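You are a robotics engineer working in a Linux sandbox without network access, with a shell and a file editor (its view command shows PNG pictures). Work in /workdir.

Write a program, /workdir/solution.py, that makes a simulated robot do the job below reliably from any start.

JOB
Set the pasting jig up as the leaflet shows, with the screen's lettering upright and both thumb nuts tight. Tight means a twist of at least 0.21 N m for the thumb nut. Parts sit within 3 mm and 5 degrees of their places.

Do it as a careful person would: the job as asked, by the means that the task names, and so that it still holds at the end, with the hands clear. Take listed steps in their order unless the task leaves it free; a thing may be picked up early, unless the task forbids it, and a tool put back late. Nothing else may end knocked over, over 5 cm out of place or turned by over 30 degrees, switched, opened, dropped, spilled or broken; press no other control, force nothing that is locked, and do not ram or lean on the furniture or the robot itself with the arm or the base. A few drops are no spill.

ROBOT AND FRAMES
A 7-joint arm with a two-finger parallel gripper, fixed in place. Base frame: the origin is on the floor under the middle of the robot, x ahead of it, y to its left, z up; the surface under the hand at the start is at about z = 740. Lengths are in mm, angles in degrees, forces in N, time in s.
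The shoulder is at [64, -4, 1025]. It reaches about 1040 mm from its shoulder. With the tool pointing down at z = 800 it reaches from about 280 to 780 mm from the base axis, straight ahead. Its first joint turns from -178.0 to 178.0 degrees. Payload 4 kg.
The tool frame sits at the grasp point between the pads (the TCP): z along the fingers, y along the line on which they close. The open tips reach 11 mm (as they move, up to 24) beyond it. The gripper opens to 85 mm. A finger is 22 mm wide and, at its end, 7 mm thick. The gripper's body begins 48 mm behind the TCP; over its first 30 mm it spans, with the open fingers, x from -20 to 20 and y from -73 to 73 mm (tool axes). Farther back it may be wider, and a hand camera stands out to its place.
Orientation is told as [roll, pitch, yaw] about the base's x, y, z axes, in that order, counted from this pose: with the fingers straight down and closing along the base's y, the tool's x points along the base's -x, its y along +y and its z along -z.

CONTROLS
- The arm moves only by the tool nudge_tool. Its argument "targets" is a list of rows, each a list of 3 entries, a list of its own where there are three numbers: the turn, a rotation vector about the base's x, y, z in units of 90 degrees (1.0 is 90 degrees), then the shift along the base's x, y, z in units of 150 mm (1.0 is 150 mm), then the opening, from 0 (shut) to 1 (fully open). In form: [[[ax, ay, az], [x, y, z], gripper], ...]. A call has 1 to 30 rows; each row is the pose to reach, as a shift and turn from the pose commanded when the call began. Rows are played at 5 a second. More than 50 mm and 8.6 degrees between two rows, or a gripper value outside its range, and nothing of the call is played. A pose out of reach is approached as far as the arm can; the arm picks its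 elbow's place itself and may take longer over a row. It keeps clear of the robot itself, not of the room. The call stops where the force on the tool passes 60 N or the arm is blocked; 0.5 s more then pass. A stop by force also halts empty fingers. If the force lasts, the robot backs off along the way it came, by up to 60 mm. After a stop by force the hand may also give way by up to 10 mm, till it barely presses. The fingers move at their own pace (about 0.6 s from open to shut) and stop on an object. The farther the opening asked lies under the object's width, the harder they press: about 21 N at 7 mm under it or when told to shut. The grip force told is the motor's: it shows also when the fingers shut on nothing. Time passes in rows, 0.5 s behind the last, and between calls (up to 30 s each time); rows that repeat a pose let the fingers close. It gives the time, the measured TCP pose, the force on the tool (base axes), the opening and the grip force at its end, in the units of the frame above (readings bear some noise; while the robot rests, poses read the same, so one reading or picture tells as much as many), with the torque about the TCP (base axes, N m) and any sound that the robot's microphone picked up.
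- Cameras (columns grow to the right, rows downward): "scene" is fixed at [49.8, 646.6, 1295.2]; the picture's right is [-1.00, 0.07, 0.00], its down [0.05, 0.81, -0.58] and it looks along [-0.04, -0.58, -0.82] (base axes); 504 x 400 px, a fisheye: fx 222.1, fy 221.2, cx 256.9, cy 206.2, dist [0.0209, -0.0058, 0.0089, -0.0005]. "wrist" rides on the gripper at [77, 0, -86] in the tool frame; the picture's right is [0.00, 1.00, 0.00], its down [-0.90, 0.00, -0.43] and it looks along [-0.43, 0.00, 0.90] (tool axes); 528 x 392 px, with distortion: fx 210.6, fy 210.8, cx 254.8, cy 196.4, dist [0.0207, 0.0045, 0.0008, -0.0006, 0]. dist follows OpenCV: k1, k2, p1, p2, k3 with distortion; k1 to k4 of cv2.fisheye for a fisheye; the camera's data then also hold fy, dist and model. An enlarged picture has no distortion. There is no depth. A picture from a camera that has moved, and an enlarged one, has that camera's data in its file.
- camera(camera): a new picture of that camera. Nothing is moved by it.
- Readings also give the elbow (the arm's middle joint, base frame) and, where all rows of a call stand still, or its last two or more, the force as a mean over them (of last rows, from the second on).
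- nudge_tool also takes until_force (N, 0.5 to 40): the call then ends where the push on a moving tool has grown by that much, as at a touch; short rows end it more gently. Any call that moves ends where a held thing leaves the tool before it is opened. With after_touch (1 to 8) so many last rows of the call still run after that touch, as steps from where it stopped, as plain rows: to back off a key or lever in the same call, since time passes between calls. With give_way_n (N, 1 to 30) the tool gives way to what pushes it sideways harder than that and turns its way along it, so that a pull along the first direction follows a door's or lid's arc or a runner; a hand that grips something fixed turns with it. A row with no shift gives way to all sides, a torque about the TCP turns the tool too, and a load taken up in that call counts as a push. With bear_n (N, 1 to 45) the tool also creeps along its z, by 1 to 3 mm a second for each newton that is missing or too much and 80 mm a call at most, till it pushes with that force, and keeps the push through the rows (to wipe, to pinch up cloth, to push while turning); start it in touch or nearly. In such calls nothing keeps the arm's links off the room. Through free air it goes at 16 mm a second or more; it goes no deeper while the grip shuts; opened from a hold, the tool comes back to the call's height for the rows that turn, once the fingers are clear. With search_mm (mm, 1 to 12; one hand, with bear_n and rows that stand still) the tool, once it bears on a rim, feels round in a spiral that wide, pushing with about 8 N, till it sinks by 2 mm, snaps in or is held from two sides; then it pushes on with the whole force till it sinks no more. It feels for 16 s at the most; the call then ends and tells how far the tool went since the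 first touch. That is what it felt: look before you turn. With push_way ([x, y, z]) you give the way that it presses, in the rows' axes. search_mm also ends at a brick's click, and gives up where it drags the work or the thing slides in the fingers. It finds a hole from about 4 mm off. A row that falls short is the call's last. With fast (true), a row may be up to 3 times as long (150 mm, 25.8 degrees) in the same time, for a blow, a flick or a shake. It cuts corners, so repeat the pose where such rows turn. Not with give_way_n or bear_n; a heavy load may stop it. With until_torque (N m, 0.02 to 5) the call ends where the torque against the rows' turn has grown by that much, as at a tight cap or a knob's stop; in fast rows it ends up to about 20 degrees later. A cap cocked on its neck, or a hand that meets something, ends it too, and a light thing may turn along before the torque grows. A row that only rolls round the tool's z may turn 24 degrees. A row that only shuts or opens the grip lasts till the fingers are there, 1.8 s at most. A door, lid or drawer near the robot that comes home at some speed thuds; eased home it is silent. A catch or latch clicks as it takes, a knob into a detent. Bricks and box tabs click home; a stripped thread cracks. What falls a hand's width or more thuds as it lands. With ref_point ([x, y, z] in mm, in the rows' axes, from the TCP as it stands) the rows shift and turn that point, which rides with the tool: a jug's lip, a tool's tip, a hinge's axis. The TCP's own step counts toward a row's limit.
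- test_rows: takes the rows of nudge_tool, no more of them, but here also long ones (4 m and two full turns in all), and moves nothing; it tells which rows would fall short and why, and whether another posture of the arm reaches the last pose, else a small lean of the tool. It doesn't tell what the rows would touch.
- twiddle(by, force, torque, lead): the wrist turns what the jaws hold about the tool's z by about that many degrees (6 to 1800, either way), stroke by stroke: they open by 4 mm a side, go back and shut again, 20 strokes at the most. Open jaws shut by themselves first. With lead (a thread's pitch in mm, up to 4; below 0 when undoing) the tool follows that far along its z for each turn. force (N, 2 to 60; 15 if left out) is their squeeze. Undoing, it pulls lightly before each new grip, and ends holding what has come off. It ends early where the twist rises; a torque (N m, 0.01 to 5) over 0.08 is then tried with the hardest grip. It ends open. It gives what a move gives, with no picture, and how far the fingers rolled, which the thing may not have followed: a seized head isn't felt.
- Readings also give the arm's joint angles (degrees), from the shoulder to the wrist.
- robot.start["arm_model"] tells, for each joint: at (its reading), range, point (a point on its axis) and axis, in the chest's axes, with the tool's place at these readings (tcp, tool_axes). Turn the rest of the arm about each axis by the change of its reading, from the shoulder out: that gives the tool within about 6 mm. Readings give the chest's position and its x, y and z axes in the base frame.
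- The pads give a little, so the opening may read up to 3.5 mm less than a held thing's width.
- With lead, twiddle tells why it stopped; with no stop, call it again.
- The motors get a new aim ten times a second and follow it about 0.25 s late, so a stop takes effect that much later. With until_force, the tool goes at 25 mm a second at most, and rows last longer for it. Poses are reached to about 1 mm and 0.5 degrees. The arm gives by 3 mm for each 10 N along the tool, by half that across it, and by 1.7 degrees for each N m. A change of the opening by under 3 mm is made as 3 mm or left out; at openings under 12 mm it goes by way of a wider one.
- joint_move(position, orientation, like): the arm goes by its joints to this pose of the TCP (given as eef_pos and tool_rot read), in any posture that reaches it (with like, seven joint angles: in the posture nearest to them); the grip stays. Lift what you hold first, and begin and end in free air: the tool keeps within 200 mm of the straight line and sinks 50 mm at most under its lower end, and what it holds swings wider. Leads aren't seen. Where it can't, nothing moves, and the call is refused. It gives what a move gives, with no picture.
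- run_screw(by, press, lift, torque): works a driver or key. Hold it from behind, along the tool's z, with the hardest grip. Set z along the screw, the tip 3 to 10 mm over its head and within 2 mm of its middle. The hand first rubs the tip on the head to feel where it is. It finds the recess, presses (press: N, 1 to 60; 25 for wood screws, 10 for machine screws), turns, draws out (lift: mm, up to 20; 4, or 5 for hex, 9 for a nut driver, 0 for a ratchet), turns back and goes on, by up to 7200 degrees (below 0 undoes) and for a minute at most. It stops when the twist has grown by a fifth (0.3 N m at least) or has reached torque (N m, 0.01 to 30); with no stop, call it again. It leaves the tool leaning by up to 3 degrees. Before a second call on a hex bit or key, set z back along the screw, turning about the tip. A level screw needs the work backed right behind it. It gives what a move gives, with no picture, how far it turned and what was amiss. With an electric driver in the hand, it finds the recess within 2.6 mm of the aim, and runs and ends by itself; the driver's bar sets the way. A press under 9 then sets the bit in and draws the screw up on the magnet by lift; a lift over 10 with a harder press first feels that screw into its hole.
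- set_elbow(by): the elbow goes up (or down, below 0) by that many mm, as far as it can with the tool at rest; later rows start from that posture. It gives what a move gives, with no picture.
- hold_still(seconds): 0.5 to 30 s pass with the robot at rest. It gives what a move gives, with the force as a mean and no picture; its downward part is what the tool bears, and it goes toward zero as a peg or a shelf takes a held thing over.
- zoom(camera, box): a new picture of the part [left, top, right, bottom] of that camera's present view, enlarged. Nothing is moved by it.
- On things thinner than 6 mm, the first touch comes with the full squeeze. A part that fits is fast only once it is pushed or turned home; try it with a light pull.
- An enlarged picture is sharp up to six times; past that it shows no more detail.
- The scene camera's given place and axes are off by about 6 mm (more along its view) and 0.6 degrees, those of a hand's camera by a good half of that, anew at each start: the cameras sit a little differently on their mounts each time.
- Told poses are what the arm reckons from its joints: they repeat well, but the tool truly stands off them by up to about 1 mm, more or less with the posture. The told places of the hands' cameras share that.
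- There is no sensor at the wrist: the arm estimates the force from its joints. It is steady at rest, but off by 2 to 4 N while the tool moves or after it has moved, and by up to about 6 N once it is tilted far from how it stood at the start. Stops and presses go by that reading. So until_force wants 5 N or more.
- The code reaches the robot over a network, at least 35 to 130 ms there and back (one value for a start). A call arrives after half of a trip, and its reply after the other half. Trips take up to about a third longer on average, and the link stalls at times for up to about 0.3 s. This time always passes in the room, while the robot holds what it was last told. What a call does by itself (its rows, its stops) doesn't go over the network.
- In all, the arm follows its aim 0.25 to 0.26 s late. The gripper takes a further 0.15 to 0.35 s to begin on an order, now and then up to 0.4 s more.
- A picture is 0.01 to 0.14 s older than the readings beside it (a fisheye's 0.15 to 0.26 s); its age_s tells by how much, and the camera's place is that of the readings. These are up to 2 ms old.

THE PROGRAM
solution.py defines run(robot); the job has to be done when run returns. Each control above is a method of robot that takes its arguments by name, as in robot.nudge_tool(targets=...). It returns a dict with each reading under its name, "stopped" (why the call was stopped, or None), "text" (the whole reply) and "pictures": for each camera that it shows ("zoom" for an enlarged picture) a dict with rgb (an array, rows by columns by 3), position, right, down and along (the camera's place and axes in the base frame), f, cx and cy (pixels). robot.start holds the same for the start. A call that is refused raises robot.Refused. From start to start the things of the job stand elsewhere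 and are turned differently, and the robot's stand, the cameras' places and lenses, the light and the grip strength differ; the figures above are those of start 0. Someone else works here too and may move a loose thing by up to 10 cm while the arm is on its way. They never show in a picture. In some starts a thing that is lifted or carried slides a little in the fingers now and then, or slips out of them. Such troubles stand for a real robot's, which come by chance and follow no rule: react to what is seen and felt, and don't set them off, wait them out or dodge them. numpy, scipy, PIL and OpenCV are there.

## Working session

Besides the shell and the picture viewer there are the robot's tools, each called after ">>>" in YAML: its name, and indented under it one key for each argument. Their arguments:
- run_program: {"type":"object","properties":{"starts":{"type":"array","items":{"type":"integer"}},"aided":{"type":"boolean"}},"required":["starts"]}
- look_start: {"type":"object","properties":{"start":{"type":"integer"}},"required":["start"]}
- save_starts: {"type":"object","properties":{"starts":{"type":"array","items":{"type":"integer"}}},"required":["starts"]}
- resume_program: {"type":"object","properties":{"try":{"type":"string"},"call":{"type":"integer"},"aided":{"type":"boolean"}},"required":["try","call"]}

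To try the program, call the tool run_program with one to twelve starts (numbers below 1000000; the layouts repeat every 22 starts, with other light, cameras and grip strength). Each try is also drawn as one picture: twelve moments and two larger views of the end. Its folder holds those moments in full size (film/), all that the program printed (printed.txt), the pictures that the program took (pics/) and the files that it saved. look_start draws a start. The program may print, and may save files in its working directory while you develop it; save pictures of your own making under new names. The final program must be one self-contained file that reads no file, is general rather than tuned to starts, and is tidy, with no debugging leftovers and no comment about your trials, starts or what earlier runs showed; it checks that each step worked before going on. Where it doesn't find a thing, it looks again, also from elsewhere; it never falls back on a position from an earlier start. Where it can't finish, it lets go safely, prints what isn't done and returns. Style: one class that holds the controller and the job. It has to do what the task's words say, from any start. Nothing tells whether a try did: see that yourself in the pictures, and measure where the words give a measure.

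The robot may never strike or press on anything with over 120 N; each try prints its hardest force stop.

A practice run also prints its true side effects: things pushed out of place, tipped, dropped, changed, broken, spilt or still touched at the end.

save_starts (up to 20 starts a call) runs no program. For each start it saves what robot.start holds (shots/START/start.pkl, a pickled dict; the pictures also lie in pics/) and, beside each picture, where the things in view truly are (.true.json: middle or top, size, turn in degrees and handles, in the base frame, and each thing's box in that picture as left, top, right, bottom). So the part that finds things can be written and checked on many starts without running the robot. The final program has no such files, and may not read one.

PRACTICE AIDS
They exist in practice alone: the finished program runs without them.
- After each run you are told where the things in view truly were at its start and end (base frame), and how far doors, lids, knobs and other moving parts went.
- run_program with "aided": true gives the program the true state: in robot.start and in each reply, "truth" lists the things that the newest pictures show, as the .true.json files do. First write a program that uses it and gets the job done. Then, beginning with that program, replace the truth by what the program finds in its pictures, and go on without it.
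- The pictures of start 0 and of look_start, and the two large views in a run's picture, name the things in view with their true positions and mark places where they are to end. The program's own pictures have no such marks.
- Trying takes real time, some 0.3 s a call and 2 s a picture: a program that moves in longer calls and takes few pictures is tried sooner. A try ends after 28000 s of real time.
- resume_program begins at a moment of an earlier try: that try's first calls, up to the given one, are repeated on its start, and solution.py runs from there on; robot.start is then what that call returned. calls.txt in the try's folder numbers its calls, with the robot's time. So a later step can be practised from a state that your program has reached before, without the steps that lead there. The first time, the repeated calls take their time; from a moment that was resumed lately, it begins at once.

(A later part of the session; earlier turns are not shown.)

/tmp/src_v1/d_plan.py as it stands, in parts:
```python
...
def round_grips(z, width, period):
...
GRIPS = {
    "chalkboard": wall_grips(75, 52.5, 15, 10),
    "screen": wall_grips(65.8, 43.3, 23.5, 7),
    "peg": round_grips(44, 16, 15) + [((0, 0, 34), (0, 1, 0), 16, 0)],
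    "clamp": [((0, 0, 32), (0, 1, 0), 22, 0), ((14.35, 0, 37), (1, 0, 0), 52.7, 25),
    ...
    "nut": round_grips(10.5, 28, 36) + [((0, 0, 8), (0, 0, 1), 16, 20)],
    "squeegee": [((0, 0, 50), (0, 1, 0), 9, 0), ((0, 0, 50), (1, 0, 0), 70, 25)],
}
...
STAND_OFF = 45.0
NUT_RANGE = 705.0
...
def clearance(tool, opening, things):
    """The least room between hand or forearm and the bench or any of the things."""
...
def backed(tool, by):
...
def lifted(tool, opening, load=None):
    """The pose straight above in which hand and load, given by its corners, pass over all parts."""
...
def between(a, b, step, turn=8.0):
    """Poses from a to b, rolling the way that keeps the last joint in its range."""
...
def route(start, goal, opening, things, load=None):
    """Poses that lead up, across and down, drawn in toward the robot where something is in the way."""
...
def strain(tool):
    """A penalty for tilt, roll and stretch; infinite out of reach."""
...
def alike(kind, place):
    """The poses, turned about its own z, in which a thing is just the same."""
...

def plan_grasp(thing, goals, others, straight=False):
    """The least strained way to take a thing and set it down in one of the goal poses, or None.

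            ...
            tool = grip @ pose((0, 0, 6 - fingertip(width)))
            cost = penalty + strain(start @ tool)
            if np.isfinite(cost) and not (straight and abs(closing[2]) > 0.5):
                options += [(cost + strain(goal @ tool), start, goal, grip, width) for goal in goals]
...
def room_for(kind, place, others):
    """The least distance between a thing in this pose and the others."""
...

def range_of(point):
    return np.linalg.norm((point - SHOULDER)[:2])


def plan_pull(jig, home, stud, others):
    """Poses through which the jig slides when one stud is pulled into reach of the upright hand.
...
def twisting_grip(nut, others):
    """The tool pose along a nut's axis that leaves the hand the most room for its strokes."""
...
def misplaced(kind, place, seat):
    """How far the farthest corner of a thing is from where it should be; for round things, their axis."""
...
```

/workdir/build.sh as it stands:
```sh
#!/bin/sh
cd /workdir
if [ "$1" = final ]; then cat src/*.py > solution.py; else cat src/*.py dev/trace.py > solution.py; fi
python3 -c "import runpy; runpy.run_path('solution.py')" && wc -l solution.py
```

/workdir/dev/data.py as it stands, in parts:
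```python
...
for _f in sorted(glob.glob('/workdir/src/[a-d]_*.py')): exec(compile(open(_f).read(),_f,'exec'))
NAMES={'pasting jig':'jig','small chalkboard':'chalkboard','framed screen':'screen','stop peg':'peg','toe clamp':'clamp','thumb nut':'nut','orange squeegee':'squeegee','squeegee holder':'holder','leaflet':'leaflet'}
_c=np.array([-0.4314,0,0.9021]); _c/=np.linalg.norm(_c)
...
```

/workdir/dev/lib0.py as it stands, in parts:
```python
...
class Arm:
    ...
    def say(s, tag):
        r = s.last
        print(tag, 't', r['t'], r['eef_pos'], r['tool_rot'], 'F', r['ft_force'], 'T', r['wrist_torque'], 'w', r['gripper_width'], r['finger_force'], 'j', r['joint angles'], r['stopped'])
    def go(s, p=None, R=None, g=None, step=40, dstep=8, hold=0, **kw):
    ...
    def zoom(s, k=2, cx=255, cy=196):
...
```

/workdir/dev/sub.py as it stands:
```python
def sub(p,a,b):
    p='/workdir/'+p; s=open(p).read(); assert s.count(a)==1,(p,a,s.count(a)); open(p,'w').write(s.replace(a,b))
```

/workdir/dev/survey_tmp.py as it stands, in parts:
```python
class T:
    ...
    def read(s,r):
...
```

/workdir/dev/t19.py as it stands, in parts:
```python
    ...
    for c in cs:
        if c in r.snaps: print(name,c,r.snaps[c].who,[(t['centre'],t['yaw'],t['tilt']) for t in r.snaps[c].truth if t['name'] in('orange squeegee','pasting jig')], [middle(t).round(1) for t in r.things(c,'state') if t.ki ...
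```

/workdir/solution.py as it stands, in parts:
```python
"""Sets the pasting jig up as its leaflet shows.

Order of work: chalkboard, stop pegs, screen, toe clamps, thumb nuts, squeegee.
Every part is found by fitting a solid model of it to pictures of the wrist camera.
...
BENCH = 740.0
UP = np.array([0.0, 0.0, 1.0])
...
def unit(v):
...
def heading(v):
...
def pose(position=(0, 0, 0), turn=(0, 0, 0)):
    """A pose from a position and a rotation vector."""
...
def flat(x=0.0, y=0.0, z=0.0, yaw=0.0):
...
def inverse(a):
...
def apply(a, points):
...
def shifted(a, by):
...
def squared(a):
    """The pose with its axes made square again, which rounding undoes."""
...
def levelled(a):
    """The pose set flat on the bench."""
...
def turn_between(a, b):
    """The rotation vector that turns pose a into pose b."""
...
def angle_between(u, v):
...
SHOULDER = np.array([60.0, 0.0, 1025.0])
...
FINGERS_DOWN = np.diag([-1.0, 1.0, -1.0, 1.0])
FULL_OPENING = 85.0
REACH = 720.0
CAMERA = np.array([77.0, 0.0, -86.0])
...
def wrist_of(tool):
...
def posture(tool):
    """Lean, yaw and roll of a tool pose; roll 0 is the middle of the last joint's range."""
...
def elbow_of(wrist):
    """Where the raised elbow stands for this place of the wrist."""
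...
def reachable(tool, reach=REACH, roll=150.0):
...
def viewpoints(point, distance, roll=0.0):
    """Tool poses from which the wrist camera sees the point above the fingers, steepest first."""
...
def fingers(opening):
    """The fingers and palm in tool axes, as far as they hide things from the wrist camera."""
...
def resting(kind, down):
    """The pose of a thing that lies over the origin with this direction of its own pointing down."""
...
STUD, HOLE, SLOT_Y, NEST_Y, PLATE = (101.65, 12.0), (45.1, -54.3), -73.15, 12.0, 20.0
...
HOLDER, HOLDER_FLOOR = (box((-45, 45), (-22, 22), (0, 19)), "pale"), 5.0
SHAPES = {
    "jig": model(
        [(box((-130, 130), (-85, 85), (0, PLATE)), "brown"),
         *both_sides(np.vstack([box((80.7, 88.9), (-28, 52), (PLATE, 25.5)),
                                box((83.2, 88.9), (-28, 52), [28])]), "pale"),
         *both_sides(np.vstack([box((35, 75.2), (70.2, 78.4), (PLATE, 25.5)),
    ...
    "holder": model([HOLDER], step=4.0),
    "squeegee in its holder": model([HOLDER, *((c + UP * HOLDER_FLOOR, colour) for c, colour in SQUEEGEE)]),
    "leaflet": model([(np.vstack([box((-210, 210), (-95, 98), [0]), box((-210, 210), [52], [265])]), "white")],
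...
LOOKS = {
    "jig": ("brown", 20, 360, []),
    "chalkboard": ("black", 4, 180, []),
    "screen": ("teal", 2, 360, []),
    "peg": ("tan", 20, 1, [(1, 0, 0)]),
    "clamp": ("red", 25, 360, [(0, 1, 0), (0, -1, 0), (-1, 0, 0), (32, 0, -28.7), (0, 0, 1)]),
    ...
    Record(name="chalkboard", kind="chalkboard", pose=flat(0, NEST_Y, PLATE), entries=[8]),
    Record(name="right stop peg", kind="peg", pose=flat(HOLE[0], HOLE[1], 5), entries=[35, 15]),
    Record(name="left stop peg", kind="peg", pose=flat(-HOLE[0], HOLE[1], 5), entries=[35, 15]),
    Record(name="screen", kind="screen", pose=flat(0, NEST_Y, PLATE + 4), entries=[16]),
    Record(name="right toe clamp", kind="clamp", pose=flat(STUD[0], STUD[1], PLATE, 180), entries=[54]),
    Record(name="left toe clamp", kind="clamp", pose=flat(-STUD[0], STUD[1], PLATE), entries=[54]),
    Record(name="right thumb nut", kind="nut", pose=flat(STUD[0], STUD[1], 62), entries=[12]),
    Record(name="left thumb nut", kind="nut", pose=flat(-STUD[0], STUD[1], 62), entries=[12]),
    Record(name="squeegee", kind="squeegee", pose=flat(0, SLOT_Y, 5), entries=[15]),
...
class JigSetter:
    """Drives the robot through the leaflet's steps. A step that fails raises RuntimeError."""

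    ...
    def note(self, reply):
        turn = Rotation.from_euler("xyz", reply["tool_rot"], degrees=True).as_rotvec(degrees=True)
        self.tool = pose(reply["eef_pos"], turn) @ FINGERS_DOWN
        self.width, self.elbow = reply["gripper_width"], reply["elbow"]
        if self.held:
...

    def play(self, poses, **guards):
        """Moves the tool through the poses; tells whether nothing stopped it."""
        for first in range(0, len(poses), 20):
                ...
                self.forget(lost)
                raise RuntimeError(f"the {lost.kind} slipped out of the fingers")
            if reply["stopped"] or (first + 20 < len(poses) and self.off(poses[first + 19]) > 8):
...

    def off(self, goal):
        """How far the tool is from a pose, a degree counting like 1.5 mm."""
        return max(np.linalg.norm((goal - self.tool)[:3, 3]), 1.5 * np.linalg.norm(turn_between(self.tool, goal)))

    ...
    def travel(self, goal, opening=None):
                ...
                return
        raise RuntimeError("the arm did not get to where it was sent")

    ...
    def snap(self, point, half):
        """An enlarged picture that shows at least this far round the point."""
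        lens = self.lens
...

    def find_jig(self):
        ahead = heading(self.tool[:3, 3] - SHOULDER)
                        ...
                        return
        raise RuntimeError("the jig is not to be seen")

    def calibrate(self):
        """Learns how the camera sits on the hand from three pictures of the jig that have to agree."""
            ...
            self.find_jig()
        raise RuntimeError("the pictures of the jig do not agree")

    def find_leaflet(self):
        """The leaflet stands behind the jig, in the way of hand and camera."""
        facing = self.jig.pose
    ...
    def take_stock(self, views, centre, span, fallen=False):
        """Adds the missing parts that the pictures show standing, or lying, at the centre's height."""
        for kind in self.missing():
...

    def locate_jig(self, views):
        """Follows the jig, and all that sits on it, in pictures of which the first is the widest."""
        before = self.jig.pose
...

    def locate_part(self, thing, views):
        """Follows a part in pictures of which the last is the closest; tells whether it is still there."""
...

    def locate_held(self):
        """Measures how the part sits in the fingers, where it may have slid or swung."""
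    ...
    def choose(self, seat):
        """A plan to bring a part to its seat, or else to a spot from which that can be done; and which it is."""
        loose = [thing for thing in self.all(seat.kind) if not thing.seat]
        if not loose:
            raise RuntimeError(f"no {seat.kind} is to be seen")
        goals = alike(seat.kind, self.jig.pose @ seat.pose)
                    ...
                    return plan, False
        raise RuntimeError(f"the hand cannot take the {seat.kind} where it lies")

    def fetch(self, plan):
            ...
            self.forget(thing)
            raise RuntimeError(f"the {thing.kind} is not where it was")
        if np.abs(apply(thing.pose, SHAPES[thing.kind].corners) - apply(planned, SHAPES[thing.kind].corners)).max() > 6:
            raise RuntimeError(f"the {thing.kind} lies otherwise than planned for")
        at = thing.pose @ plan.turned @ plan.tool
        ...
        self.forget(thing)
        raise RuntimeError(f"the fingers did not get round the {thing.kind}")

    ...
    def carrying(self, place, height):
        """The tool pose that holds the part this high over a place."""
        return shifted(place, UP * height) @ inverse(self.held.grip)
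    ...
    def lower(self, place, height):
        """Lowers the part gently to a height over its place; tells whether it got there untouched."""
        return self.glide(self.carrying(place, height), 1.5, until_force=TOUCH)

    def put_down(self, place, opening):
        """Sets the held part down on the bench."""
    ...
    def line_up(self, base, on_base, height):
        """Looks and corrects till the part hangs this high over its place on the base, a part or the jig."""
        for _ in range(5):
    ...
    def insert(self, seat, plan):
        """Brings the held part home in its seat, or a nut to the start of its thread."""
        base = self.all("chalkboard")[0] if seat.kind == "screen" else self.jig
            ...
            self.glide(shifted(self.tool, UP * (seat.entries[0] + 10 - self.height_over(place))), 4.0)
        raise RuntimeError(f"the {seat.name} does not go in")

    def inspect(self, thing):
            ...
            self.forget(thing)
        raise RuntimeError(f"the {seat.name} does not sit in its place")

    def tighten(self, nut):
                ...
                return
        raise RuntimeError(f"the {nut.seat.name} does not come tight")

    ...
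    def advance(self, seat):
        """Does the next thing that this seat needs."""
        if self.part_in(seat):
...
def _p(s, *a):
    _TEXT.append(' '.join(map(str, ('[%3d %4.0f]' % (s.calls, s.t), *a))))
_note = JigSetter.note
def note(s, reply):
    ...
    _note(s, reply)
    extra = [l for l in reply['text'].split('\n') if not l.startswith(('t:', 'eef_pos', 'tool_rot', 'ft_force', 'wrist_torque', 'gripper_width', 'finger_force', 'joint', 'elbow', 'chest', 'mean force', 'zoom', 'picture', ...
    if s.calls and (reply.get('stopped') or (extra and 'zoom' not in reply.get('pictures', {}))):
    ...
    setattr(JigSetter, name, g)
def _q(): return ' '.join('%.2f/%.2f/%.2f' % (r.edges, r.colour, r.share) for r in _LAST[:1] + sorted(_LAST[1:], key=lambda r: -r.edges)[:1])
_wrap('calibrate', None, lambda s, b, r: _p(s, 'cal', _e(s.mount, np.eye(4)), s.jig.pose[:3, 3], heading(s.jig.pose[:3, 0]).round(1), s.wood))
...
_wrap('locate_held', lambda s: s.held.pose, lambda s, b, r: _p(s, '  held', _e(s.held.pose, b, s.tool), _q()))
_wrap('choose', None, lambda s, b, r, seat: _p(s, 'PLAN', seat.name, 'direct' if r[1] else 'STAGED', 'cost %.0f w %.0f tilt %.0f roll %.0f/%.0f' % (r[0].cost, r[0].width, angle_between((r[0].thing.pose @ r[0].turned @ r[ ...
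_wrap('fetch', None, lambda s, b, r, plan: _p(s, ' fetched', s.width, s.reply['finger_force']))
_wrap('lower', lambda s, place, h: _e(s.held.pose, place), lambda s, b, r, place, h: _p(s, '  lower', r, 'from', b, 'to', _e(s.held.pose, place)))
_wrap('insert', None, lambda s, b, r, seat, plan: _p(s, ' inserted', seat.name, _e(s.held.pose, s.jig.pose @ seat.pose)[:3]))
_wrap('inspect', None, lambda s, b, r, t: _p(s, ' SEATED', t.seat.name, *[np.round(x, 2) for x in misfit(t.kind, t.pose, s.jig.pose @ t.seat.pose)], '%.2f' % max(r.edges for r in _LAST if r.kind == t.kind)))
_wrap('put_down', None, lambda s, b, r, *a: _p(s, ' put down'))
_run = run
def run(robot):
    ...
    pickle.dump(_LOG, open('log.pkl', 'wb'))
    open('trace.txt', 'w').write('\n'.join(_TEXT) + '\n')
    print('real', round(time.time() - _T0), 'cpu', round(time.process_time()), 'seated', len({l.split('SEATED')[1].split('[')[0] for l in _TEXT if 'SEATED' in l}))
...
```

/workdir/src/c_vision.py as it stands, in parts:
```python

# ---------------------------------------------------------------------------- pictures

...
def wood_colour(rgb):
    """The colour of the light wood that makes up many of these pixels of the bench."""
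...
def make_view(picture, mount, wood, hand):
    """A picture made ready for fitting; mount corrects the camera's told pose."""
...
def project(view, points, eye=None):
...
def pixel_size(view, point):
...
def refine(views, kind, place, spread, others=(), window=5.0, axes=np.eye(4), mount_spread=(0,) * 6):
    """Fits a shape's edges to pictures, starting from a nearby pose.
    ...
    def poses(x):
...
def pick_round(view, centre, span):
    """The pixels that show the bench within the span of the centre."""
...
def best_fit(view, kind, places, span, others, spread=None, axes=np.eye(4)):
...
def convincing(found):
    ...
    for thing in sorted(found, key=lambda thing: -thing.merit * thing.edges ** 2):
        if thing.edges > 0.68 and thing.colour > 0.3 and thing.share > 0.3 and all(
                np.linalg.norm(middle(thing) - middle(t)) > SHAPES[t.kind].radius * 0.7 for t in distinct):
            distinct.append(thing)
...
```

```bash
cd /workdir && export OMP_NUM_THREADS=1 && cat > /tmp/e.py <<'EOF'
exec(open('/workdir/dev/sub.py').read())
sub('src/c_vision.py','''        if thing.edges > 0.68 and thing.colour > 0.3 and thing.share > 0.3 and all(
                np.linalg.norm(middle(thing) - middle(t)) > SHAPES[t.kind].radius * 0.7 for t in distinct):''',
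'''        radius = SHAPES[thing.kind].radius
        if thing.edges > (0.67 if radius > 50 else 0.78) and thing.colour > 0.3 and thing.share > 0.3 and all(
                np.linalg.norm(middle(thing) - middle(t)) > 0.7 * radius for t in distinct):''')
sub('src/d_plan.py','''round_grips(44, 16, 15) + [((0, 0, 34), (0, 1, 0), 16, 0)],''','''round_grips(44, 16, 15) + [((0, 0, 34), (0, 1, 0), 16, 0), ((0, 0, 25), (0, 0, 1), 50, 30)],''')
sub('src/d_plan.py','''            cost = penalty + strain(start @ tool)
''','''            overhead = max(0.0, 28 - angle_between(apply(tool, CAMERA) - shape.centre, UP))
            cost = penalty + (4 if kind == "squeegee" else 1) * overhead + strain(start @ tool)
''')
sub('src/d_plan.py','''def range_of(point):''','''def plan_staging(thing, spots, others):
    """A plan that sets a thing down on a free spot of the bench, upright or else so that it can be stood up next."""
    def places(spot, down):
        every = [flat(*spot, BENCH, yaw) @ resting(thing.kind, down) for yaw in range(0, 360, 30)]
        return [place for place in every if room_for(thing.kind, place, others) > 20]

    for down, spot in itertools.product([-UP, *LOOKS[thing.kind][3][:2]], spots):
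        upright, goals = places(spot, -UP), places(spot, down)
        if down[2] > -1:
            goals = [goal for goal in goals if plan_grasp(Record(kind=thing.kind, pose=goal), upright, others)]
        plan = plan_grasp(thing, goals, others)
        if plan and misplaced(thing.kind, thing.pose, plan.goal) > 20:
            return plan
    return None


def range_of(point):''')
sub('src/d_plan.py','''def plan_grasp(thing, goals, others, straight=False):''','''def plan_grasp(thing, goals, others, straight=False):''')
EOF
python3 /tmp/e.py
cat > src/e_robot.py <<'EOF'


# ---------------------------------------------------------------------------- the job

# The leaflet's steps: the part, its pose on the jig, and the heights over that pose at which it
# has to pass a rim or find a hole.
SEATS = [
    Record(name="chalkboard", kind="chalkboard", pose=flat(0, NEST_Y, PLATE), entries=[8]),
    Record(name="right stop peg", kind="peg", pose=flat(HOLE[0], HOLE[1], 6), entries=[34, 14]),
    Record(name="left stop peg", kind="peg", pose=flat(-HOLE[0], HOLE[1], 6), entries=[34, 14]),
    Record(name="screen", kind="screen", pose=flat(0, NEST_Y, PLATE + 4), entries=[16]),
    Record(name="right toe clamp", kind="clamp", pose=flat(STUD[0], STUD[1], PLATE, 180), entries=[54]),
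    Record(name="left toe clamp", kind="clamp", pose=flat(-STUD[0], STUD[1], PLATE), entries=[54]),
    Record(name="right thumb nut", kind="nut", pose=flat(STUD[0], STUD[1], 62), entries=[12]),
    Record(name="left thumb nut", kind="nut", pose=flat(-STUD[0], STUD[1], 62), entries=[12]),
    Record(name="squeegee", kind="squeegee", pose=flat(0, SLOT_Y, 6), entries=[14]),
]
NEEDED = {"screen": 1, "chalkboard": 1, "squeegee": 1, "clamp": 2, "nut": 2, "peg": 2}
THREAD_LENGTH, THREAD_PITCH, TWIST = 6.0, 1.0, 0.3
NUT_OPENING = 44.0
TOUCH = 7.0
TOLERANCE = 3.0
MOST_ATTEMPTS = 12


class JigSetter:
    """Drives the robot through the leaflet's steps. A step that fails raises RuntimeError."""

    def __init__(self, robot):
        self.robot = robot
        self.things, self.spots = [], []
        self.jig = self.home = self.held = self.wood = self.last_seen = None
        self.opening, self.mount = FULL_OPENING, np.eye(4)
        self.note(robot.start)
        self.lens = make_view(robot.start["pictures"]["wrist"], self.mount, 1.0, None)
        self.lens_on_tool = inverse(self.tool) @ self.lens.eye

    # ------------------------------------------------------------------------ what is where

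    def others(self, thing):
        return [other for other in self.things if other is not thing]

    def all(self, kind):
        return [thing for thing in self.things if thing.kind == kind]

    def add(self, kind, place):
        self.things.append(Record(kind=kind, pose=place, seat=None, tight=False))
        return self.things[-1]

    def forget(self, thing):
        self.things, self.last_seen = self.others(thing), middle(thing)

    def missing(self):
        return [kind for kind, count in NEEDED.items() if len(self.all(kind)) < count]

    def part_in(self, seat):
        return next((thing for thing in self.things if thing.seat is seat), None)

    def done(self, seat):
        part = self.part_in(seat)
        return part is not None and (seat.kind != "nut" or part.tight)

    def shift_jig(self, place):
        change = place @ inverse(self.jig.pose)
        for thing in self.things:
            if thing.seat or thing is self.jig:
                thing.pose = squared(change @ thing.pose)

    # ------------------------------------------------------------------------ moving

    def note(self, reply):
        turn = Rotation.from_euler("xyz", reply["tool_rot"], degrees=True).as_rotvec(degrees=True)
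        self.tool = pose(reply["eef_pos"], turn) @ FINGERS_DOWN
        self.width, self.elbow = reply["gripper_width"], reply["elbow"]
        if self.held:
            self.held.pose = self.tool @ self.held.grip
        return reply

    def play(self, poses, **guards):
        """Moves the tool through the poses; tells whether nothing stopped it."""
        for first in range(0, len(poses), 20):
            rows = [[(turn_between(self.tool, p) / 90).tolist(), ((p - self.tool)[:3, 3] / 150).tolist(),
                     self.opening / FULL_OPENING] for p in poses[first:first + 20]]
            reply = self.note(self.robot.nudge_tool(targets=rows, **guards))
            if self.held and self.width < max(self.held.width - 6, 3):
                lost, self.held = self.held, None
                self.forget(lost)
                raise RuntimeError(f"the {lost.kind} slipped out of the fingers")
            if reply["stopped"] or (first + 20 < len(poses) and self.off(poses[first + 19]) > 8):
                return False
        return True

    def off(self, goal):
        """How far the tool is from a pose, a degree counting like 1.5 mm."""
        return max(np.linalg.norm((goal - self.tool)[:3, 3]), 1.5 * np.linalg.norm(turn_between(self.tool, goal)))

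    def glide(self, goal, step, **guards):
        return self.play(between(self.tool, goal, step, min(step / 2, 8.0)), **guards)

    def settle(self, goal, within=0.5):
        for _ in range(3):
            if self.off(goal) > within:
                self.play([*between(self.tool, goal, 5.0, 3.0), goal])

    def set_jaws(self, opening):
        self.opening = opening
        self.play([self.tool])

    def load(self):
        return apply(self.held.grip, SHAPES[self.held.kind].corners) if self.held else None

    def rise(self):
        above = lifted(self.tool, self.width, self.load())
        if self.off(above) > 3:
            self.glide(above, 12.0)

    def hover(self, goal, opening=FULL_OPENING):
        """Goes over the top of all things till it is above a pose; empty jaws take the opening on the way."""
        for _ in range(3):
            self.rise()
            sag = elbow_of(wrist_of(self.tool))[2] - self.elbow[2]
            if sag > 40:
                self.note(self.robot.set_elbow(by=float(sag)))
            if not self.held:
                self.opening = opening
            width = self.width if self.held else opening
            above = lifted(goal, width, self.load())
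            self.play([*route(self.tool, above, width, self.others(self.held), self.load()), above])
            if self.off(above) < 4:
                return
        raise RuntimeError("the arm did not get to where it was sent")

    def travel(self, goal, opening=FULL_OPENING):
        """Goes above a pose and feels its way down to it."""
        self.hover(goal, opening)
        if self.off(goal) > 4 and not self.glide(goal, 5.0, until_force=2 * TOUCH):
            raise RuntimeError("something is in the hand's way")

    # ------------------------------------------------------------------------ looking

    def snap(self, point, half):
        """An enlarged picture that shows at least this far round the point."""
        lens = self.lens
        lens.eye = self.tool @ self.lens_on_tool
        extent = lens.size * np.clip(half / pixel_size(lens, point) / lens.size[1], 1 / 12, 1 / 2)
        centre = np.clip(project(lens, point), extent, lens.size - extent)
        reply = self.robot.zoom(camera="wrist", box=np.r_[centre - extent, centre + extent].tolist())
        picture = reply["pictures"]["zoom"]
        wood = wood_colour(picture["rgb"][::4, ::4]) if self.wood is None else self.wood
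        return make_view(picture, self.mount, wood, (fingers(round(self.width)), self.tool))

    def look(self, point, distance, half, roll=0.0, aside=0.0):
        """Takes the camera over the point, or beside it; gives one picture, or none if there is no such place."""
        across = np.cross(UP, unit((point - SHOULDER) * [1, 1, 0]))
        for tool in viewpoints(point + aside * across, distance, roll):
            if clearance(tool, FULL_OPENING, self.others(self.held)) > 25:
                self.hover(tool)
                return [self.snap(point, half)]
        return []

    def find_jig(self):
        ahead = heading(self.tool[:3, 3] - SHOULDER)
        for distance, swing in itertools.product((600, 450), (0, -35, 35, -70, 70)):
            point = apply(flat(*SHOULDER[:2], BENCH, ahead + swing), (distance, 0, 0))
            for view in self.look(point, 500, 390):
                for found in detect(view, "jig", point, 480, []):
                    if found.edges > 0.72 and found.share > 0.5:
                        self.wood = wood_colour(pick_round(view, found.pose[:3, 3], 260))
                        self.jig = self.add("jig", levelled(found.pose))
                        return
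        raise RuntimeError("the jig is not to be seen")

    def find_leaflet(self):
        """The leaflet stands behind the jig, in the way of hand and camera."""
        facing = self.jig.pose
        if facing[:3, 1] @ (facing[:3, 3] - SHOULDER) < 0:
            facing = facing @ flat(yaw=180)
        for roll in (0, 50, -50):
            for view in self.look(apply(facing, (0, 230, 60)), 520, 400, roll):
                found = best_fit(view, "leaflet", [facing @ flat(0, 250, 0, yaw) for yaw in range(-28, 29, 7)],
                                 220, self.things)
                if found.edges > 0.55:
                    self.add("leaflet", found.pose)
                    return
        raise RuntimeError("the leaflet is not to be seen")

    def calibrate(self):
        """Learns how the camera sits on the hand from pictures of the jig that have to agree."""
        stands = ((300, 0, 170), (300, 0, -170), (300, 90, 0), (205, 90, 0), (205, -90, 0), (300, -90, 0))
        views = [view for distance, roll, aside in stands
                 for view in self.look(apply(self.jig.pose, UP * PLATE), distance, 180, roll, aside)]
        place, mount = refine(views, "jig", self.jig.pose, (8, 8, 0.3, 0, 0, 2), window=14,
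                              mount_spread=(4, 4, 6, 0.4, 0.4, 0.4))
        for view in views:
            view.eye = view.eye @ mount
        if len(views) < 3 or any(judge(view, "jig", place).edges < 0.65 for view in views):
            raise RuntimeError("the pictures of the jig do not agree")
        self.jig.pose, self.mount = place, self.mount @ mount

    def take_stock(self, views, centre, span, fallen=False):
        """Adds the missing parts that the pictures show standing, or lying, at the centre's height."""
        for kind in self.missing():
            if kind == "squeegee" and centre[2] < BENCH + 5:
                bench = [thing for thing in self.things if thing.kind != "holder"]
                for found in identify(views, "squeegee in its holder", centre, span, bench)[:1]:
                    self.things = bench
                    self.add("holder", found.pose)
                    self.add("squeegee", shifted(found.pose, UP * HOLDER_FLOOR))
            if kind in self.missing():
                self.adopt(identify(views, kind, centre, span, self.things, fallen))

    def adopt(self, finds):
        for found in finds:
            if found.kind in self.missing():
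                self.add(found.kind, found.pose)

    def search_near(self, point):
        """Looks from both sides for missing parts near a point, however they have come to lie."""
        jig, point = self.jig.pose[:3, 3], np.array([*point[:2], BENCH])
        views = [view for aside in (130, 0, -130) for view in self.look(point, 270, 170, aside / 4, aside)]
        if views:
            self.take_stock(views, point, 200, fallen=True)
            self.take_stock(views, jig + UP * (PLATE + 3), 150, fallen=True)
            for kind in self.missing():
                self.adopt(identify_leaning(views, kind, point, 170, self.things))

    def search(self):
        """Finds the missing parts: where one was last seen, then round the jig from high up and from close by."""
        fallen, jig = self.last_seen is not None, self.jig.pose[:3, 3]
        if fallen:
            self.search_near(self.last_seen)
        wide = [(-170, -270), (-170, 0), (-170, 270), (150, 270), (150, 0), (150, -270)]
        close = [(x, y * side) for x, side in ((-220, 1), (-20, -1), (180, 1)) for y in (-340, -115, 115, 340)]
        for stands, distance, half, roll in ((wide, 430, 280, 0), (close, 290, 200, 35)):
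            if self.missing():
                points = apply(flat(*jig, heading(jig - SHOULDER)), np.pad(stands, ((0, 0), (0, 1))))
                self.take_stock([view for point in points for view in self.look(point, distance, half, roll)],
                                jig, 520, fallen)
        if self.missing():
            self.search_near(jig)

    def locate_jig(self, views, spans=(0, 25)):
        """Follows the jig, and all that sits on it, in pictures of which the first is the widest."""
        before = self.jig.pose
        for span in spans:
            start = levelled(before)
            if span:
                turns = sorted(range(-span // 3, span // 3 + 1, 4), key=abs)
                start = best_fit(views[0], "jig", [start @ flat(yaw=yaw) for yaw in turns], span, []).pose
            self.shift_jig(start)
            others = self.others(self.jig)
            self.shift_jig(refine(views, "jig", start, (3, 3, 0.7, 0.15, 0.15, 1.5), others, 7.0)[0])
            if judge(views[0], "jig", self.jig.pose, others).edges > 0.7:
                return True
        self.shift_jig(before)
        return False

    def follow_jig(self, views):
        """Tells whether the pictures show the jig near its known place; if not, finds it from higher up."""
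        if self.locate_jig(views):
            return True
        for roll in (0, 60, -60):
            views = self.look(middle(self.jig), 400, 280, roll)
            if views and self.locate_jig(views, (0, 130)):
                self.home = self.jig.pose
                return False
        raise RuntimeError("the jig is not to be seen")

    def locate_part(self, thing, view):
        """Follows a loose part in a close picture; tells whether it is still there."""
        kind, others = thing.kind, self.others(thing)
        on_bench = apply(thing.pose, SHAPES[kind].corners)[:, 2].min() < BENCH + 2
        spread = (2, 2, 0.3 if on_bench else 1, 0.2, 0.2, 4)
        fit = best_fit(view, kind, spins(kind, thing.pose), 7, others, spread)
        if fit.edges < 0.85:
            turned = [flat(*middle(thing), yaw) @ pose(-middle(thing)) @ thing.pose for yaw in range(-24, 25, 6)]
            moved = best_fit(view, kind, turned, 24, others, spread)
            fit = moved if moved.edges > max(fit.edges + 0.05, 0.75) else fit
        if fit.edges < 0.65 or fit.colour < 0.15:
            return False
        thing.pose = right_way_round(view, fit.pose, others) if kind == "screen" else fit.pose
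        return True

    def locate_held(self):
        """Measures how the part sits in the fingers."""
        held = self.held
        fit = fit_in_hand(self.snap(middle(held), 1.4 * SHAPES[held.kind].radius), held.kind, held.pose, self.tool)
        if fit.edges > 0.65:
            held.pose, held.grip = fit.pose, inverse(self.tool) @ fit.pose

    def inspect(self, thing):
        """Looks whether a part sits in its seat; if not, it counts as lost."""
        seat, kind, others = thing.seat, thing.kind, self.others(thing)
        for roll in (0, 60):
            close = self.snap(middle(thing), SHAPES[kind].radius + 20)
            if self.follow_jig([self.snap(middle(self.jig), 150), close]):
                spread = (0.7, 0.7, 3 if kind == "nut" else 0.5, 2 if kind == "squeegee" else 0.5, 0.5, 3)
                fit = best_fit(close, kind, spins(kind, thing.pose), 5, others, spread, self.jig.pose)
                place = right_way_round(close, fit.pose, others) if kind == "screen" else fit.pose
                if fit.edges > 0.72 and fit.colour > 0.12 and self.astray(seat, place) < TOLERANCE:
                    thing.pose = place
                    return
            self.look(middle(thing), 190, 100, roll)
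        self.forget(thing)
        raise RuntimeError(f"the {seat.name} does not sit in its place")

    def astray(self, seat, place):
        """How far a part is from its seat; a nut may be anywhere on its thread."""
        goal = self.jig.pose @ seat.pose
        if seat.kind == "nut":
            goal = shifted(goal, UP * np.clip((place - goal)[2, 3], 0, THREAD_LENGTH))
        return min(misplaced(seat.kind, place, same) for same in alike(seat.kind, goal))

    # ------------------------------------------------------------------------ handling

    def choose(self, seat):
        """A plan to bring a part to its seat, or else to a spot from which that can be done; and which it is."""
        loose = [thing for thing in self.all(seat.kind) if not thing.seat]
        if not loose:
            raise RuntimeError(f"no {seat.kind} is to be seen")
        goals = alike(seat.kind, self.jig.pose @ seat.pose)
        plans = [plan_grasp(thing, goals, self.others(thing), seat.kind == "nut") for thing in loose]
        if any(plans):
            return min(filter(None, plans), key=lambda plan: plan.cost), True
        for thing in loose:
            spots = [spot for spot in self.spots if gap_to(self.others(thing), np.array([[*spot, BENCH + 15]]))[0] > 14]
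            plan = plan_staging(thing, spots[:4], self.others(thing))
            if plan:
                return plan, False
        self.forget(loose[0])
        raise RuntimeError(f"the hand cannot take the {seat.kind} where it lies")

    def grasp(self, plan):
        """Goes to a part, looks whether it is as planned for, and shuts the fingers on it."""
        thing = plan.thing
        planned = thing.pose
        self.travel(backed(planned @ plan.turned @ plan.tool, STAND_OFF), plan.opening)
        if not self.locate_part(thing, self.snap(middle(thing), SHAPES[thing.kind].radius + 25)):
            self.forget(thing)
            raise RuntimeError(f"the {thing.kind} is not where it was")
        if misplaced(thing.kind, thing.pose, planned) > 6:
            raise RuntimeError(f"the {thing.kind} lies otherwise than planned for")
        at = thing.pose @ plan.turned @ plan.tool
        self.glide(backed(at, 25), 8.0)
        if self.glide(at, 2.5, until_force=TOUCH + 2):
            self.settle(at, 0.8)
            self.set_jaws(0.0)
            if abs(self.width + 1 - plan.width) < 3.5:
                thing.grip, thing.width = inverse(plan.tool), self.width
                thing.origin, self.held = thing.pose @ plan.turned, thing
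                return
        self.release(plan.opening)
        self.forget(thing)
        raise RuntimeError(f"the fingers did not get round the {thing.kind}")

    def release(self, opening):
        """Lets the arm come to rest, opens and backs away."""
        self.play([self.tool] * 2)
        self.held = None
        self.set_jaws(opening)
        self.glide(backed(self.tool, STAND_OFF), 6.0)

    def carrying(self, place, height):
        """The tool pose that holds the part this high over a place."""
        return shifted(place, UP * height) @ inverse(self.held.grip)

    def height_over(self, place):
        return (self.held.pose - place)[2, 3]

    def lower(self, place, height):
        """Lowers the part gently to a height over its place; tells whether it got there untouched."""
        return self.glide(self.carrying(place, height), 1.5, until_force=TOUCH)

    def can_carry(self, place):
        tool = self.carrying(place, 0)
        return reachable(tool, REACH + 12, 172) and clearance(tool, self.width, self.others(self.held)) > -1

    def put_down(self, place):
        """Sets the held part down: in this pose if the way it is held allows, else by touch."""
        thing = self.held
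        self.hover(self.carrying(place, 20))
        planned = self.carrying(place, 0)
        self.locate_held()
        goal = self.carrying(place, 0) if self.can_carry(place) else planned
        self.travel(shifted(goal, UP * 20))
        self.glide(shifted(goal, UP * -2), 1.5, until_force=TOUCH)
        as_planned = misplaced(thing.kind, thing.pose, place) < TOLERANCE
        self.release(self.width + 10)
        if as_planned:
            thing.pose = place
        else:
            self.forget(thing)

    def line_up(self, base, on_base, height):
        """Looks and corrects till the part hangs this high over its place on the base, a part or the jig."""
        for _ in range(5):
            self.locate_held()
            views = [self.snap(middle(self.jig), 150)]
            if SHAPES[self.held.kind].radius < 50:
                views.append(self.snap(apply(base.pose @ on_base, UP * min(height, 30)), 50))
            if not self.follow_jig(views):
                return False
            if base is not self.jig:
                base.pose = refine(views, base.kind, base.pose, (1.5, 1.5, 0.4, 0.1, 0.1, 1), self.others(base), 4.0)[0]
            if not self.can_carry(base.pose @ on_base):
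                raise RuntimeError(f"the {self.held.kind} has to be taken anew")
            goal = self.carrying(base.pose @ on_base, height)
            if self.off(goal) < 1.2:
                break
            drop = (self.tool - goal)[2, 3]
            self.settle(shifted(goal, UP * drop * (drop > 3)), 0.5 + (drop > 3))
            if drop > 3:
                self.glide(goal, 3.0, until_force=TOUCH + 2)
        return True

    def insert(self, seat, goal):
        """Brings the held part home in its seat, or a nut to the start of its thread."""
        base = self.all("chalkboard")[0] if seat.kind == "screen" else self.jig
        on_base = inverse(self.jig.pose) @ goal
        if seat.kind == "screen":
            on_base = flat(z=4, yaw=0 if base.pose[:3, 0] @ goal[:3, 0] > 0 else 180)
        rest = THREAD_LENGTH if seat.kind == "nut" else 0.0
        for _ in range(4):
            self.hover(self.carrying(base.pose @ on_base, seat.entries[0] + 15))
            if not all(self.line_up(base, on_base, entry + 4) for entry in seat.entries):
                continue
            place = base.pose @ on_base
            self.lower(place, rest - 2.5)
            if self.height_over(place) > seat.entries[-1] - 3:
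                self.play([self.tool] * 3, bear_n=9, search_mm=4, push_way=[0, 0, -1])
            if rest + 2 < self.height_over(place) < seat.entries[-1] - 2:
                self.glide(shifted(self.tool, UP * (rest - 2.5 - self.height_over(place))), 1.5, until_force=TOUCH + 4)
            if self.height_over(place) < rest + 2:
                return shifted(place, UP * rest)
            self.glide(shifted(self.tool, UP * (seat.entries[0] + 10 - self.height_over(place))), 4.0)
        raise RuntimeError(f"the {seat.name} does not go in")

    def draw_in(self, stud):
        """Slides the jig, by the clamp on this stud, till the upright hand can reach the stud's nut."""
        clamp = min(self.all("clamp"), key=lambda thing: np.linalg.norm(thing.pose[:3, 3] - apply(self.jig.pose, stud)))
        loose = [thing for thing in self.others(self.jig) if not thing.seat]
        path = plan_pull(self.jig.pose, self.home, stud, loose)
        plan = plan_grasp(clamp, [clamp.pose], self.others(clamp))
        if not plan:
            raise RuntimeError("the hand cannot take hold of the jig")
        self.grasp(plan)
        self.held, hold = None, inverse(self.jig.pose) @ self.tool
        slid = self.play([place @ hold for place in path[1:]], until_force=25)
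        self.shift_jig(levelled(self.tool @ inverse(hold)))
        seat, clamp.seat = clamp.seat, None
        clamp.pose = self.tool @ clamp.grip
        if self.locate_jig([self.snap(middle(self.jig), 150)]):
            turn = turn_between(clamp.pose, self.jig.pose @ seat.pose)[2]
            self.settle(flat(*clamp.pose[:3, 3], turn) @ pose(-clamp.pose[:3, 3]) @ self.tool)
        clamp.pose, clamp.seat = self.jig.pose @ seat.pose, seat
        self.release(plan.opening)
        self.inspect(clamp)
        if not slid:
            raise RuntimeError("the jig does not slide")

    def tighten(self, nut):
        """Runs a nut down its stud till it stops the wrist with the full twist, twice running."""
        stops = 0
        for _ in range(10):
            seat = self.jig.pose @ nut.seat.pose
            left = np.clip((nut.pose - seat)[2, 3], 0, THREAD_LENGTH + 1)
            grip = twisting_grip(shifted(seat, UP * left), self.others(nut))
            self.travel(backed(grip, STAND_OFF), NUT_OPENING)
            self.inspect(nut)
            grip = shifted(grip, (self.jig.pose @ nut.seat.pose - seat)[:3, 3])
            self.settle(backed(grip, 25), 1.5)
            if self.glide(grip, 2.5, until_force=TOUCH + 2):
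                self.settle(grip)
                reply = self.note(self.robot.twiddle(by=900, lead=THREAD_PITCH, force=15, torque=TWIST))
                nut.pose = shifted(self.jig.pose @ nut.seat.pose, UP * max(0.0, left + (self.tool - grip)[2, 3]))
                stops = stops + 1 if "torque" in (reply["stopped"] or "") else 0
            self.release(NUT_OPENING)
            self.inspect(nut)
            if stops > 1 and (nut.pose - self.jig.pose @ nut.seat.pose)[2, 3] < 1.5:
                nut.tight = True
                return
        raise RuntimeError(f"the {nut.seat.name} does not come tight")

    # ------------------------------------------------------------------------ the steps

    def survey(self):
        """Finds the jig, the leaflet and the parts."""
        self.things = []
        self.find_jig()
        self.find_leaflet()
        self.calibrate()
        self.search()
        self.home = self.jig.pose
        self.spots = sorted((thing.pose[:2, 3].copy() for thing in self.things if thing.kind in NEEDED),
                            key=lambda spot: abs(range_of([*spot, 0]) - 450))

    def advance(self, seat):
        """Does the next thing that this seat needs."""
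        if seat.kind in self.missing():
            self.search()
        for thing in self.all(seat.kind):
            if not thing.seat and not self.part_in(seat) and self.astray(seat, thing.pose) < TOLERANCE:
                thing.seat = seat
                self.look(middle(thing), 190, 100)
                return self.inspect(thing)
        if seat.kind == "nut" and range_of(apply(self.jig.pose, seat.pose[:3, 3])) > NUT_RANGE:
            return self.draw_in(seat.pose[:3, 3] * [1, 1, 0])
        if self.part_in(seat):
            return self.tighten(self.part_in(seat))
        plan, direct = self.choose(seat)
        self.grasp(plan)
        self.glide(shifted(self.tool, UP * 20), 4.0)
        if not direct:
            return self.put_down(plan.goal)
        place = self.insert(seat, plan.goal)
        self.release(plan.opening)
        plan.thing.pose, plan.thing.seat = place, seat
        return self.inspect(plan.thing)

    def review(self):
        """Looks once more at the parts that no other one holds down."""
        for thing in list(self.things):
            if thing.seat and thing.kind in ("peg", "nut", "squeegee"):
                self.look(middle(thing), 190, 100)
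                self.inspect(thing)

    def attempt(self, step, *arguments):
        """Runs a step and tells whether it worked; if not, a held part goes back to where it was taken."""
        try:
            step(*arguments)
            return True
        except (RuntimeError, self.robot.Refused) as trouble:
            print(trouble)
        if self.held and step != self.put_down:
            self.attempt(self.put_down, self.held.origin)
        return False

    def withdraw(self):
        """Lets go of anything still held, once it rests on something, and takes the hand away."""
        if self.held:
            self.glide(shifted(self.tool, UP * (BENCH - apply(self.tool, self.load())[:, 2].min())), 3.0,
                       until_force=TOUCH)
            self.release(self.width + 10)
        self.rise()
        if self.jig:
            self.look(middle(self.jig), 300, 150)

    def run(self):
        attempts, reviewed = {seat.name: 0 for seat in SEATS}, False
        working = any(self.attempt(self.survey) for _ in range(3))
        while working and not reviewed and not self.held:
            seat = next((seat for seat in SEATS if not self.done(seat)), None)
            name = seat.name if seat else "review"
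            attempts[name] = attempts.get(name, 0) + 1
            working = attempts[name] <= MOST_ATTEMPTS
            if working and seat:
                self.attempt(self.advance, seat)
            elif working:
                reviewed = self.attempt(self.review)
        self.attempt(self.withdraw)
        for seat in SEATS:
            if not self.done(seat):
                print(f"not done: the {seat.name}")


def run(robot):
    JigSetter(robot).run()
EOF
cat > dev/trace.py <<'EOF'


# ============================ development tracing (not part of the final program)
import pickle, sys, time, traceback
np.set_printoptions(precision=2, suppress=True, linewidth=200)
_LOG = []
_T0 = time.time()
def _e(A, B, axes=np.eye(4)):
    R = axes[:3, :3].T
    return np.r_[R @ (A - B)[:3, 3], R @ turn_between(B, A)]
_TEXT = []; _SAID = []
_print = print
def print(*a, **k):
    _TEXT.append('>>> ' + ' '.join(map(str, a))); _SAID.append(' '.join(map(str, a)))
def _p(s, *a):
    _TEXT.append(' '.join(map(str, ('[%3d %4.0f]' % (s.calls, s.t), *a))))
_note = JigSetter.note
_ELBOW = []
def note(s, reply):
    s.calls = getattr(s, 'calls', -1) + 1; t0 = getattr(s, 't', 0); s.t = reply.get('t', 0); s.reply = reply
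    _note(s, reply)
    _ELBOW.append((s.calls, s.t - t0, *s.elbow, *elbow_of(wrist_of(s.tool)), *s.tool[:3, 3], *reply.get('joint angles', reply.get('joint_angles', []))))
    extra = [l for l in reply['text'].split('\n') if not l.startswith(('t:', 'eef_pos', 'tool_rot', 'ft_force', 'wrist_torque', 'gripper_width', 'finger_force', 'joint', 'elbow', 'chest', 'mean force', 'zoom', 'picture', 'camera', 'truth'))]
    if s.calls and (reply.get('stopped') or (extra and 'zoom' not in reply.get('pictures', {}))):
        _p(s, '   ~', ' | '.join(extra).replace("the force on the tool changed by as much as was asked; the commanded pose now lies on the row's line, as far along as the tool got", 'TOUCH')[:260], 'F', reply['ft_force'], 'w', s.width)
    return reply
JigSetter.note = note
def _state(s):
    return dict(calls=s.calls, tool=s.tool.copy(), width=s.width, mount=s.mount.copy(), wood=s.wood,
                things=[(t.kind, t.pose.copy(), t.seat.name if t.seat else None, t is s.held) for t in s.things],
                home=s.home, spots=s.spots, last_seen=s.last_seen)
_snap = JigSetter.snap
def snap(s, point, half):
    v = _snap(s, point, half); s.calls += 1; v.call = s.calls
    f = sys._getframe(1); who = f.f_code.co_name
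    if who == 'look':
        f = f.f_back
        while f.f_code.co_name.startswith('<'): f = f.f_back
        who = f.f_code.co_name
    _LOG.append(('snap', who, _state(s)))
    return v
JigSetter.snap = snap
_judge = judge
_LAST = []
def judge(view, kind, place, others=()):
    r = _judge(view, kind, place, others); _LAST.append(r); return r
def _wrap(name, before=None, after=None):
    f = getattr(JigSetter, name)
    def g(s, *a, **k):
        b = before(s, *a, **k) if before else None
        del _LAST[:]
        try:
            r = f(s, *a, **k)
        except RuntimeError:
            _LOG.append(('fail', name, _state(s))); _p(s, '   failed', name, _q()); raise
        _LOG.append(('after', name, _state(s)))
        if after: after(s, b, r, *a, **k)
        return r
    setattr(JigSetter, name, g)
def _q(): return ' '.join('%.2f/%.2f/%.2f' % (r.edges, r.colour, r.share) for r in _LAST[:1] + sorted(_LAST[1:], key=lambda r: -r.edges)[:1])
def _new(s, b): return [(t.kind, middle(t).round().tolist(), round(angle_between(t.pose[:3, 2], UP))) for t in s.things if not any(t is o for o in b)]
_wrap('find_jig', None, lambda s, b, r: _p(s, 'found jig', _q()))
_wrap('find_leaflet', None, lambda s, b, r: _p(s, 'found leaflet', _q()))
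_wrap('calibrate', None, lambda s, b, r: _p(s, 'cal', _e(s.mount, np.eye(4)), s.jig.pose[:3, 3], heading(s.jig.pose[:3, 0]).round(1), s.wood, [round(r.edges, 2) for r in _LAST]))
_wrap('search', lambda s, *a: list(s.things), lambda s, b, r, *a: _p(s, 'search', _new(s, b), 'missing', s.missing()))
_wrap('search_near', lambda s, *a: list(s.things), lambda s, b, r, p: _p(s, 'near', p.round(), _new(s, b), 'missing', s.missing()))
_wrap('locate_jig', lambda s, *a: s.jig.pose, lambda s, b, r, *a: _p(s, '  jig', r, _e(s.jig.pose, b), _q()))
_wrap('locate_part', lambda s, t, v: t.pose, lambda s, b, r, t, v: _p(s, '  part', t.kind, r, _e(t.pose, b), _q()))
_wrap('locate_held', lambda s: s.held.pose, lambda s, b, r: _p(s, '  held', _e(s.held.pose, b, s.tool), _q()))
_wrap('choose', None, lambda s, b, r, seat: _p(s, 'PLAN', seat.name, 'direct' if r[1] else 'STAGED', 'cost %.0f w %.0f tilt %.0f roll %.0f/%.0f' % (r[0].cost, r[0].width, angle_between((r[0].thing.pose @ r[0].turned @ r[0].tool)[:3, 2], -UP), posture(r[0].thing.pose @ r[0].turned @ r[0].tool)[2], posture(r[0].goal @ r[0].tool)[2])))
_wrap('grasp', None, lambda s, b, r, plan: _p(s, ' grasped', s.width, s.reply['finger_force']))
_wrap('lower', lambda s, place, h: _e(s.held.pose, place), lambda s, b, r, place, h: _p(s, '  lower', r, 'from', b, 'to', _e(s.held.pose, place)))
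_wrap('insert', None, lambda s, b, r, seat, plan: _p(s, ' inserted', seat.name, _e(s.held.pose, s.jig.pose @ seat.pose)[:3]))
_wrap('inspect', None, lambda s, b, r, t: _p(s, ' SEATED', t.seat.name, _e(t.pose, s.jig.pose @ t.seat.pose, s.jig.pose)[:3], '%.1f' % s.astray(t.seat, t.pose), '%.2f/%.2f' % max((r.edges, r.colour) for r in _LAST if r.kind == t.kind)))
_wrap('put_down', None, lambda s, b, r, *a: _p(s, ' put down'))
_wrap('draw_in', None, lambda s, b, r, *a: _p(s, ' DRAWN', _e(s.jig.pose, s.home)))
def _verdict(truth):
    names = {'small chalkboard': 'chalkboard', 'framed screen': 'screen', 'stop peg': 'peg', 'toe clamp': 'clamp', 'thumb nut': 'nut', 'orange squeegee': 'squeegee'}
    j = [t for t in truth if t['name'] == 'pasting jig'][0]; J = flat(*j['centre'][:2], BENCH, j['yaw']); worst = []
    for seat in SEATS:
        P = J @ seat.pose; c = apply(P, SHAPES[seat.kind].centre)
        ts = [t for t in truth if names.get(t['name']) == seat.kind]
        if not ts: worst.append((99, 99, seat.name)); continue
        t = min(ts, key=lambda t: np.linalg.norm(t['centre'] - c)); per = LOOKS[seat.kind][2]
        a = 0 if per < 90 else abs((t['yaw'] - heading(P[:3, 0]) + per / 2) % per - per / 2)
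        worst.append((round(float(np.linalg.norm(t['centre'] - c)), 1), round(max(float(a), min(t['tilt'], 180 - t['tilt']) if seat.kind == 'peg' else t['tilt'])), seat.name))
    return ('GOOD' if all(w[0] <= 2.5 and w[1] <= 4 for w in worst) else 'BAD'), max(worst), max(worst, key=lambda w: w[1])
_run = run
def run(robot):
    class R:
        def __getattr__(self, name):
            f = getattr(robot, name)
            if name != 'zoom': return f
            def g(**k):
                r = f(**k); _LOG.append(('truth', r.get('truth'), None)); return r
            return g
    try:
        _run(R())
    except Exception:
        print(traceback.format_exc()[-700:])
    pickle.dump(_LOG, open('log.pkl', 'wb')); pickle.dump(_ELBOW, open('elbow.pkl', 'wb'))
    open('trace.txt', 'w').write('\n'.join(_TEXT) + '\n')
    truth = [e[1] for e in _LOG if e[0] == 'truth']
    _print('; '.join(_SAID)[:600])
    try: _print('real', round(time.time() - _T0), 'cpu', round(time.process_time()), *(_verdict(truth[-1]) if truth and truth[-1] else ()))
    except Exception as e: _print('no verdict', e)
EOF
./build.sh; grep -n "robot.Refused\|Refused" -r runs/0*/solution.py | head -3
```

```text
1580 solution.py
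```

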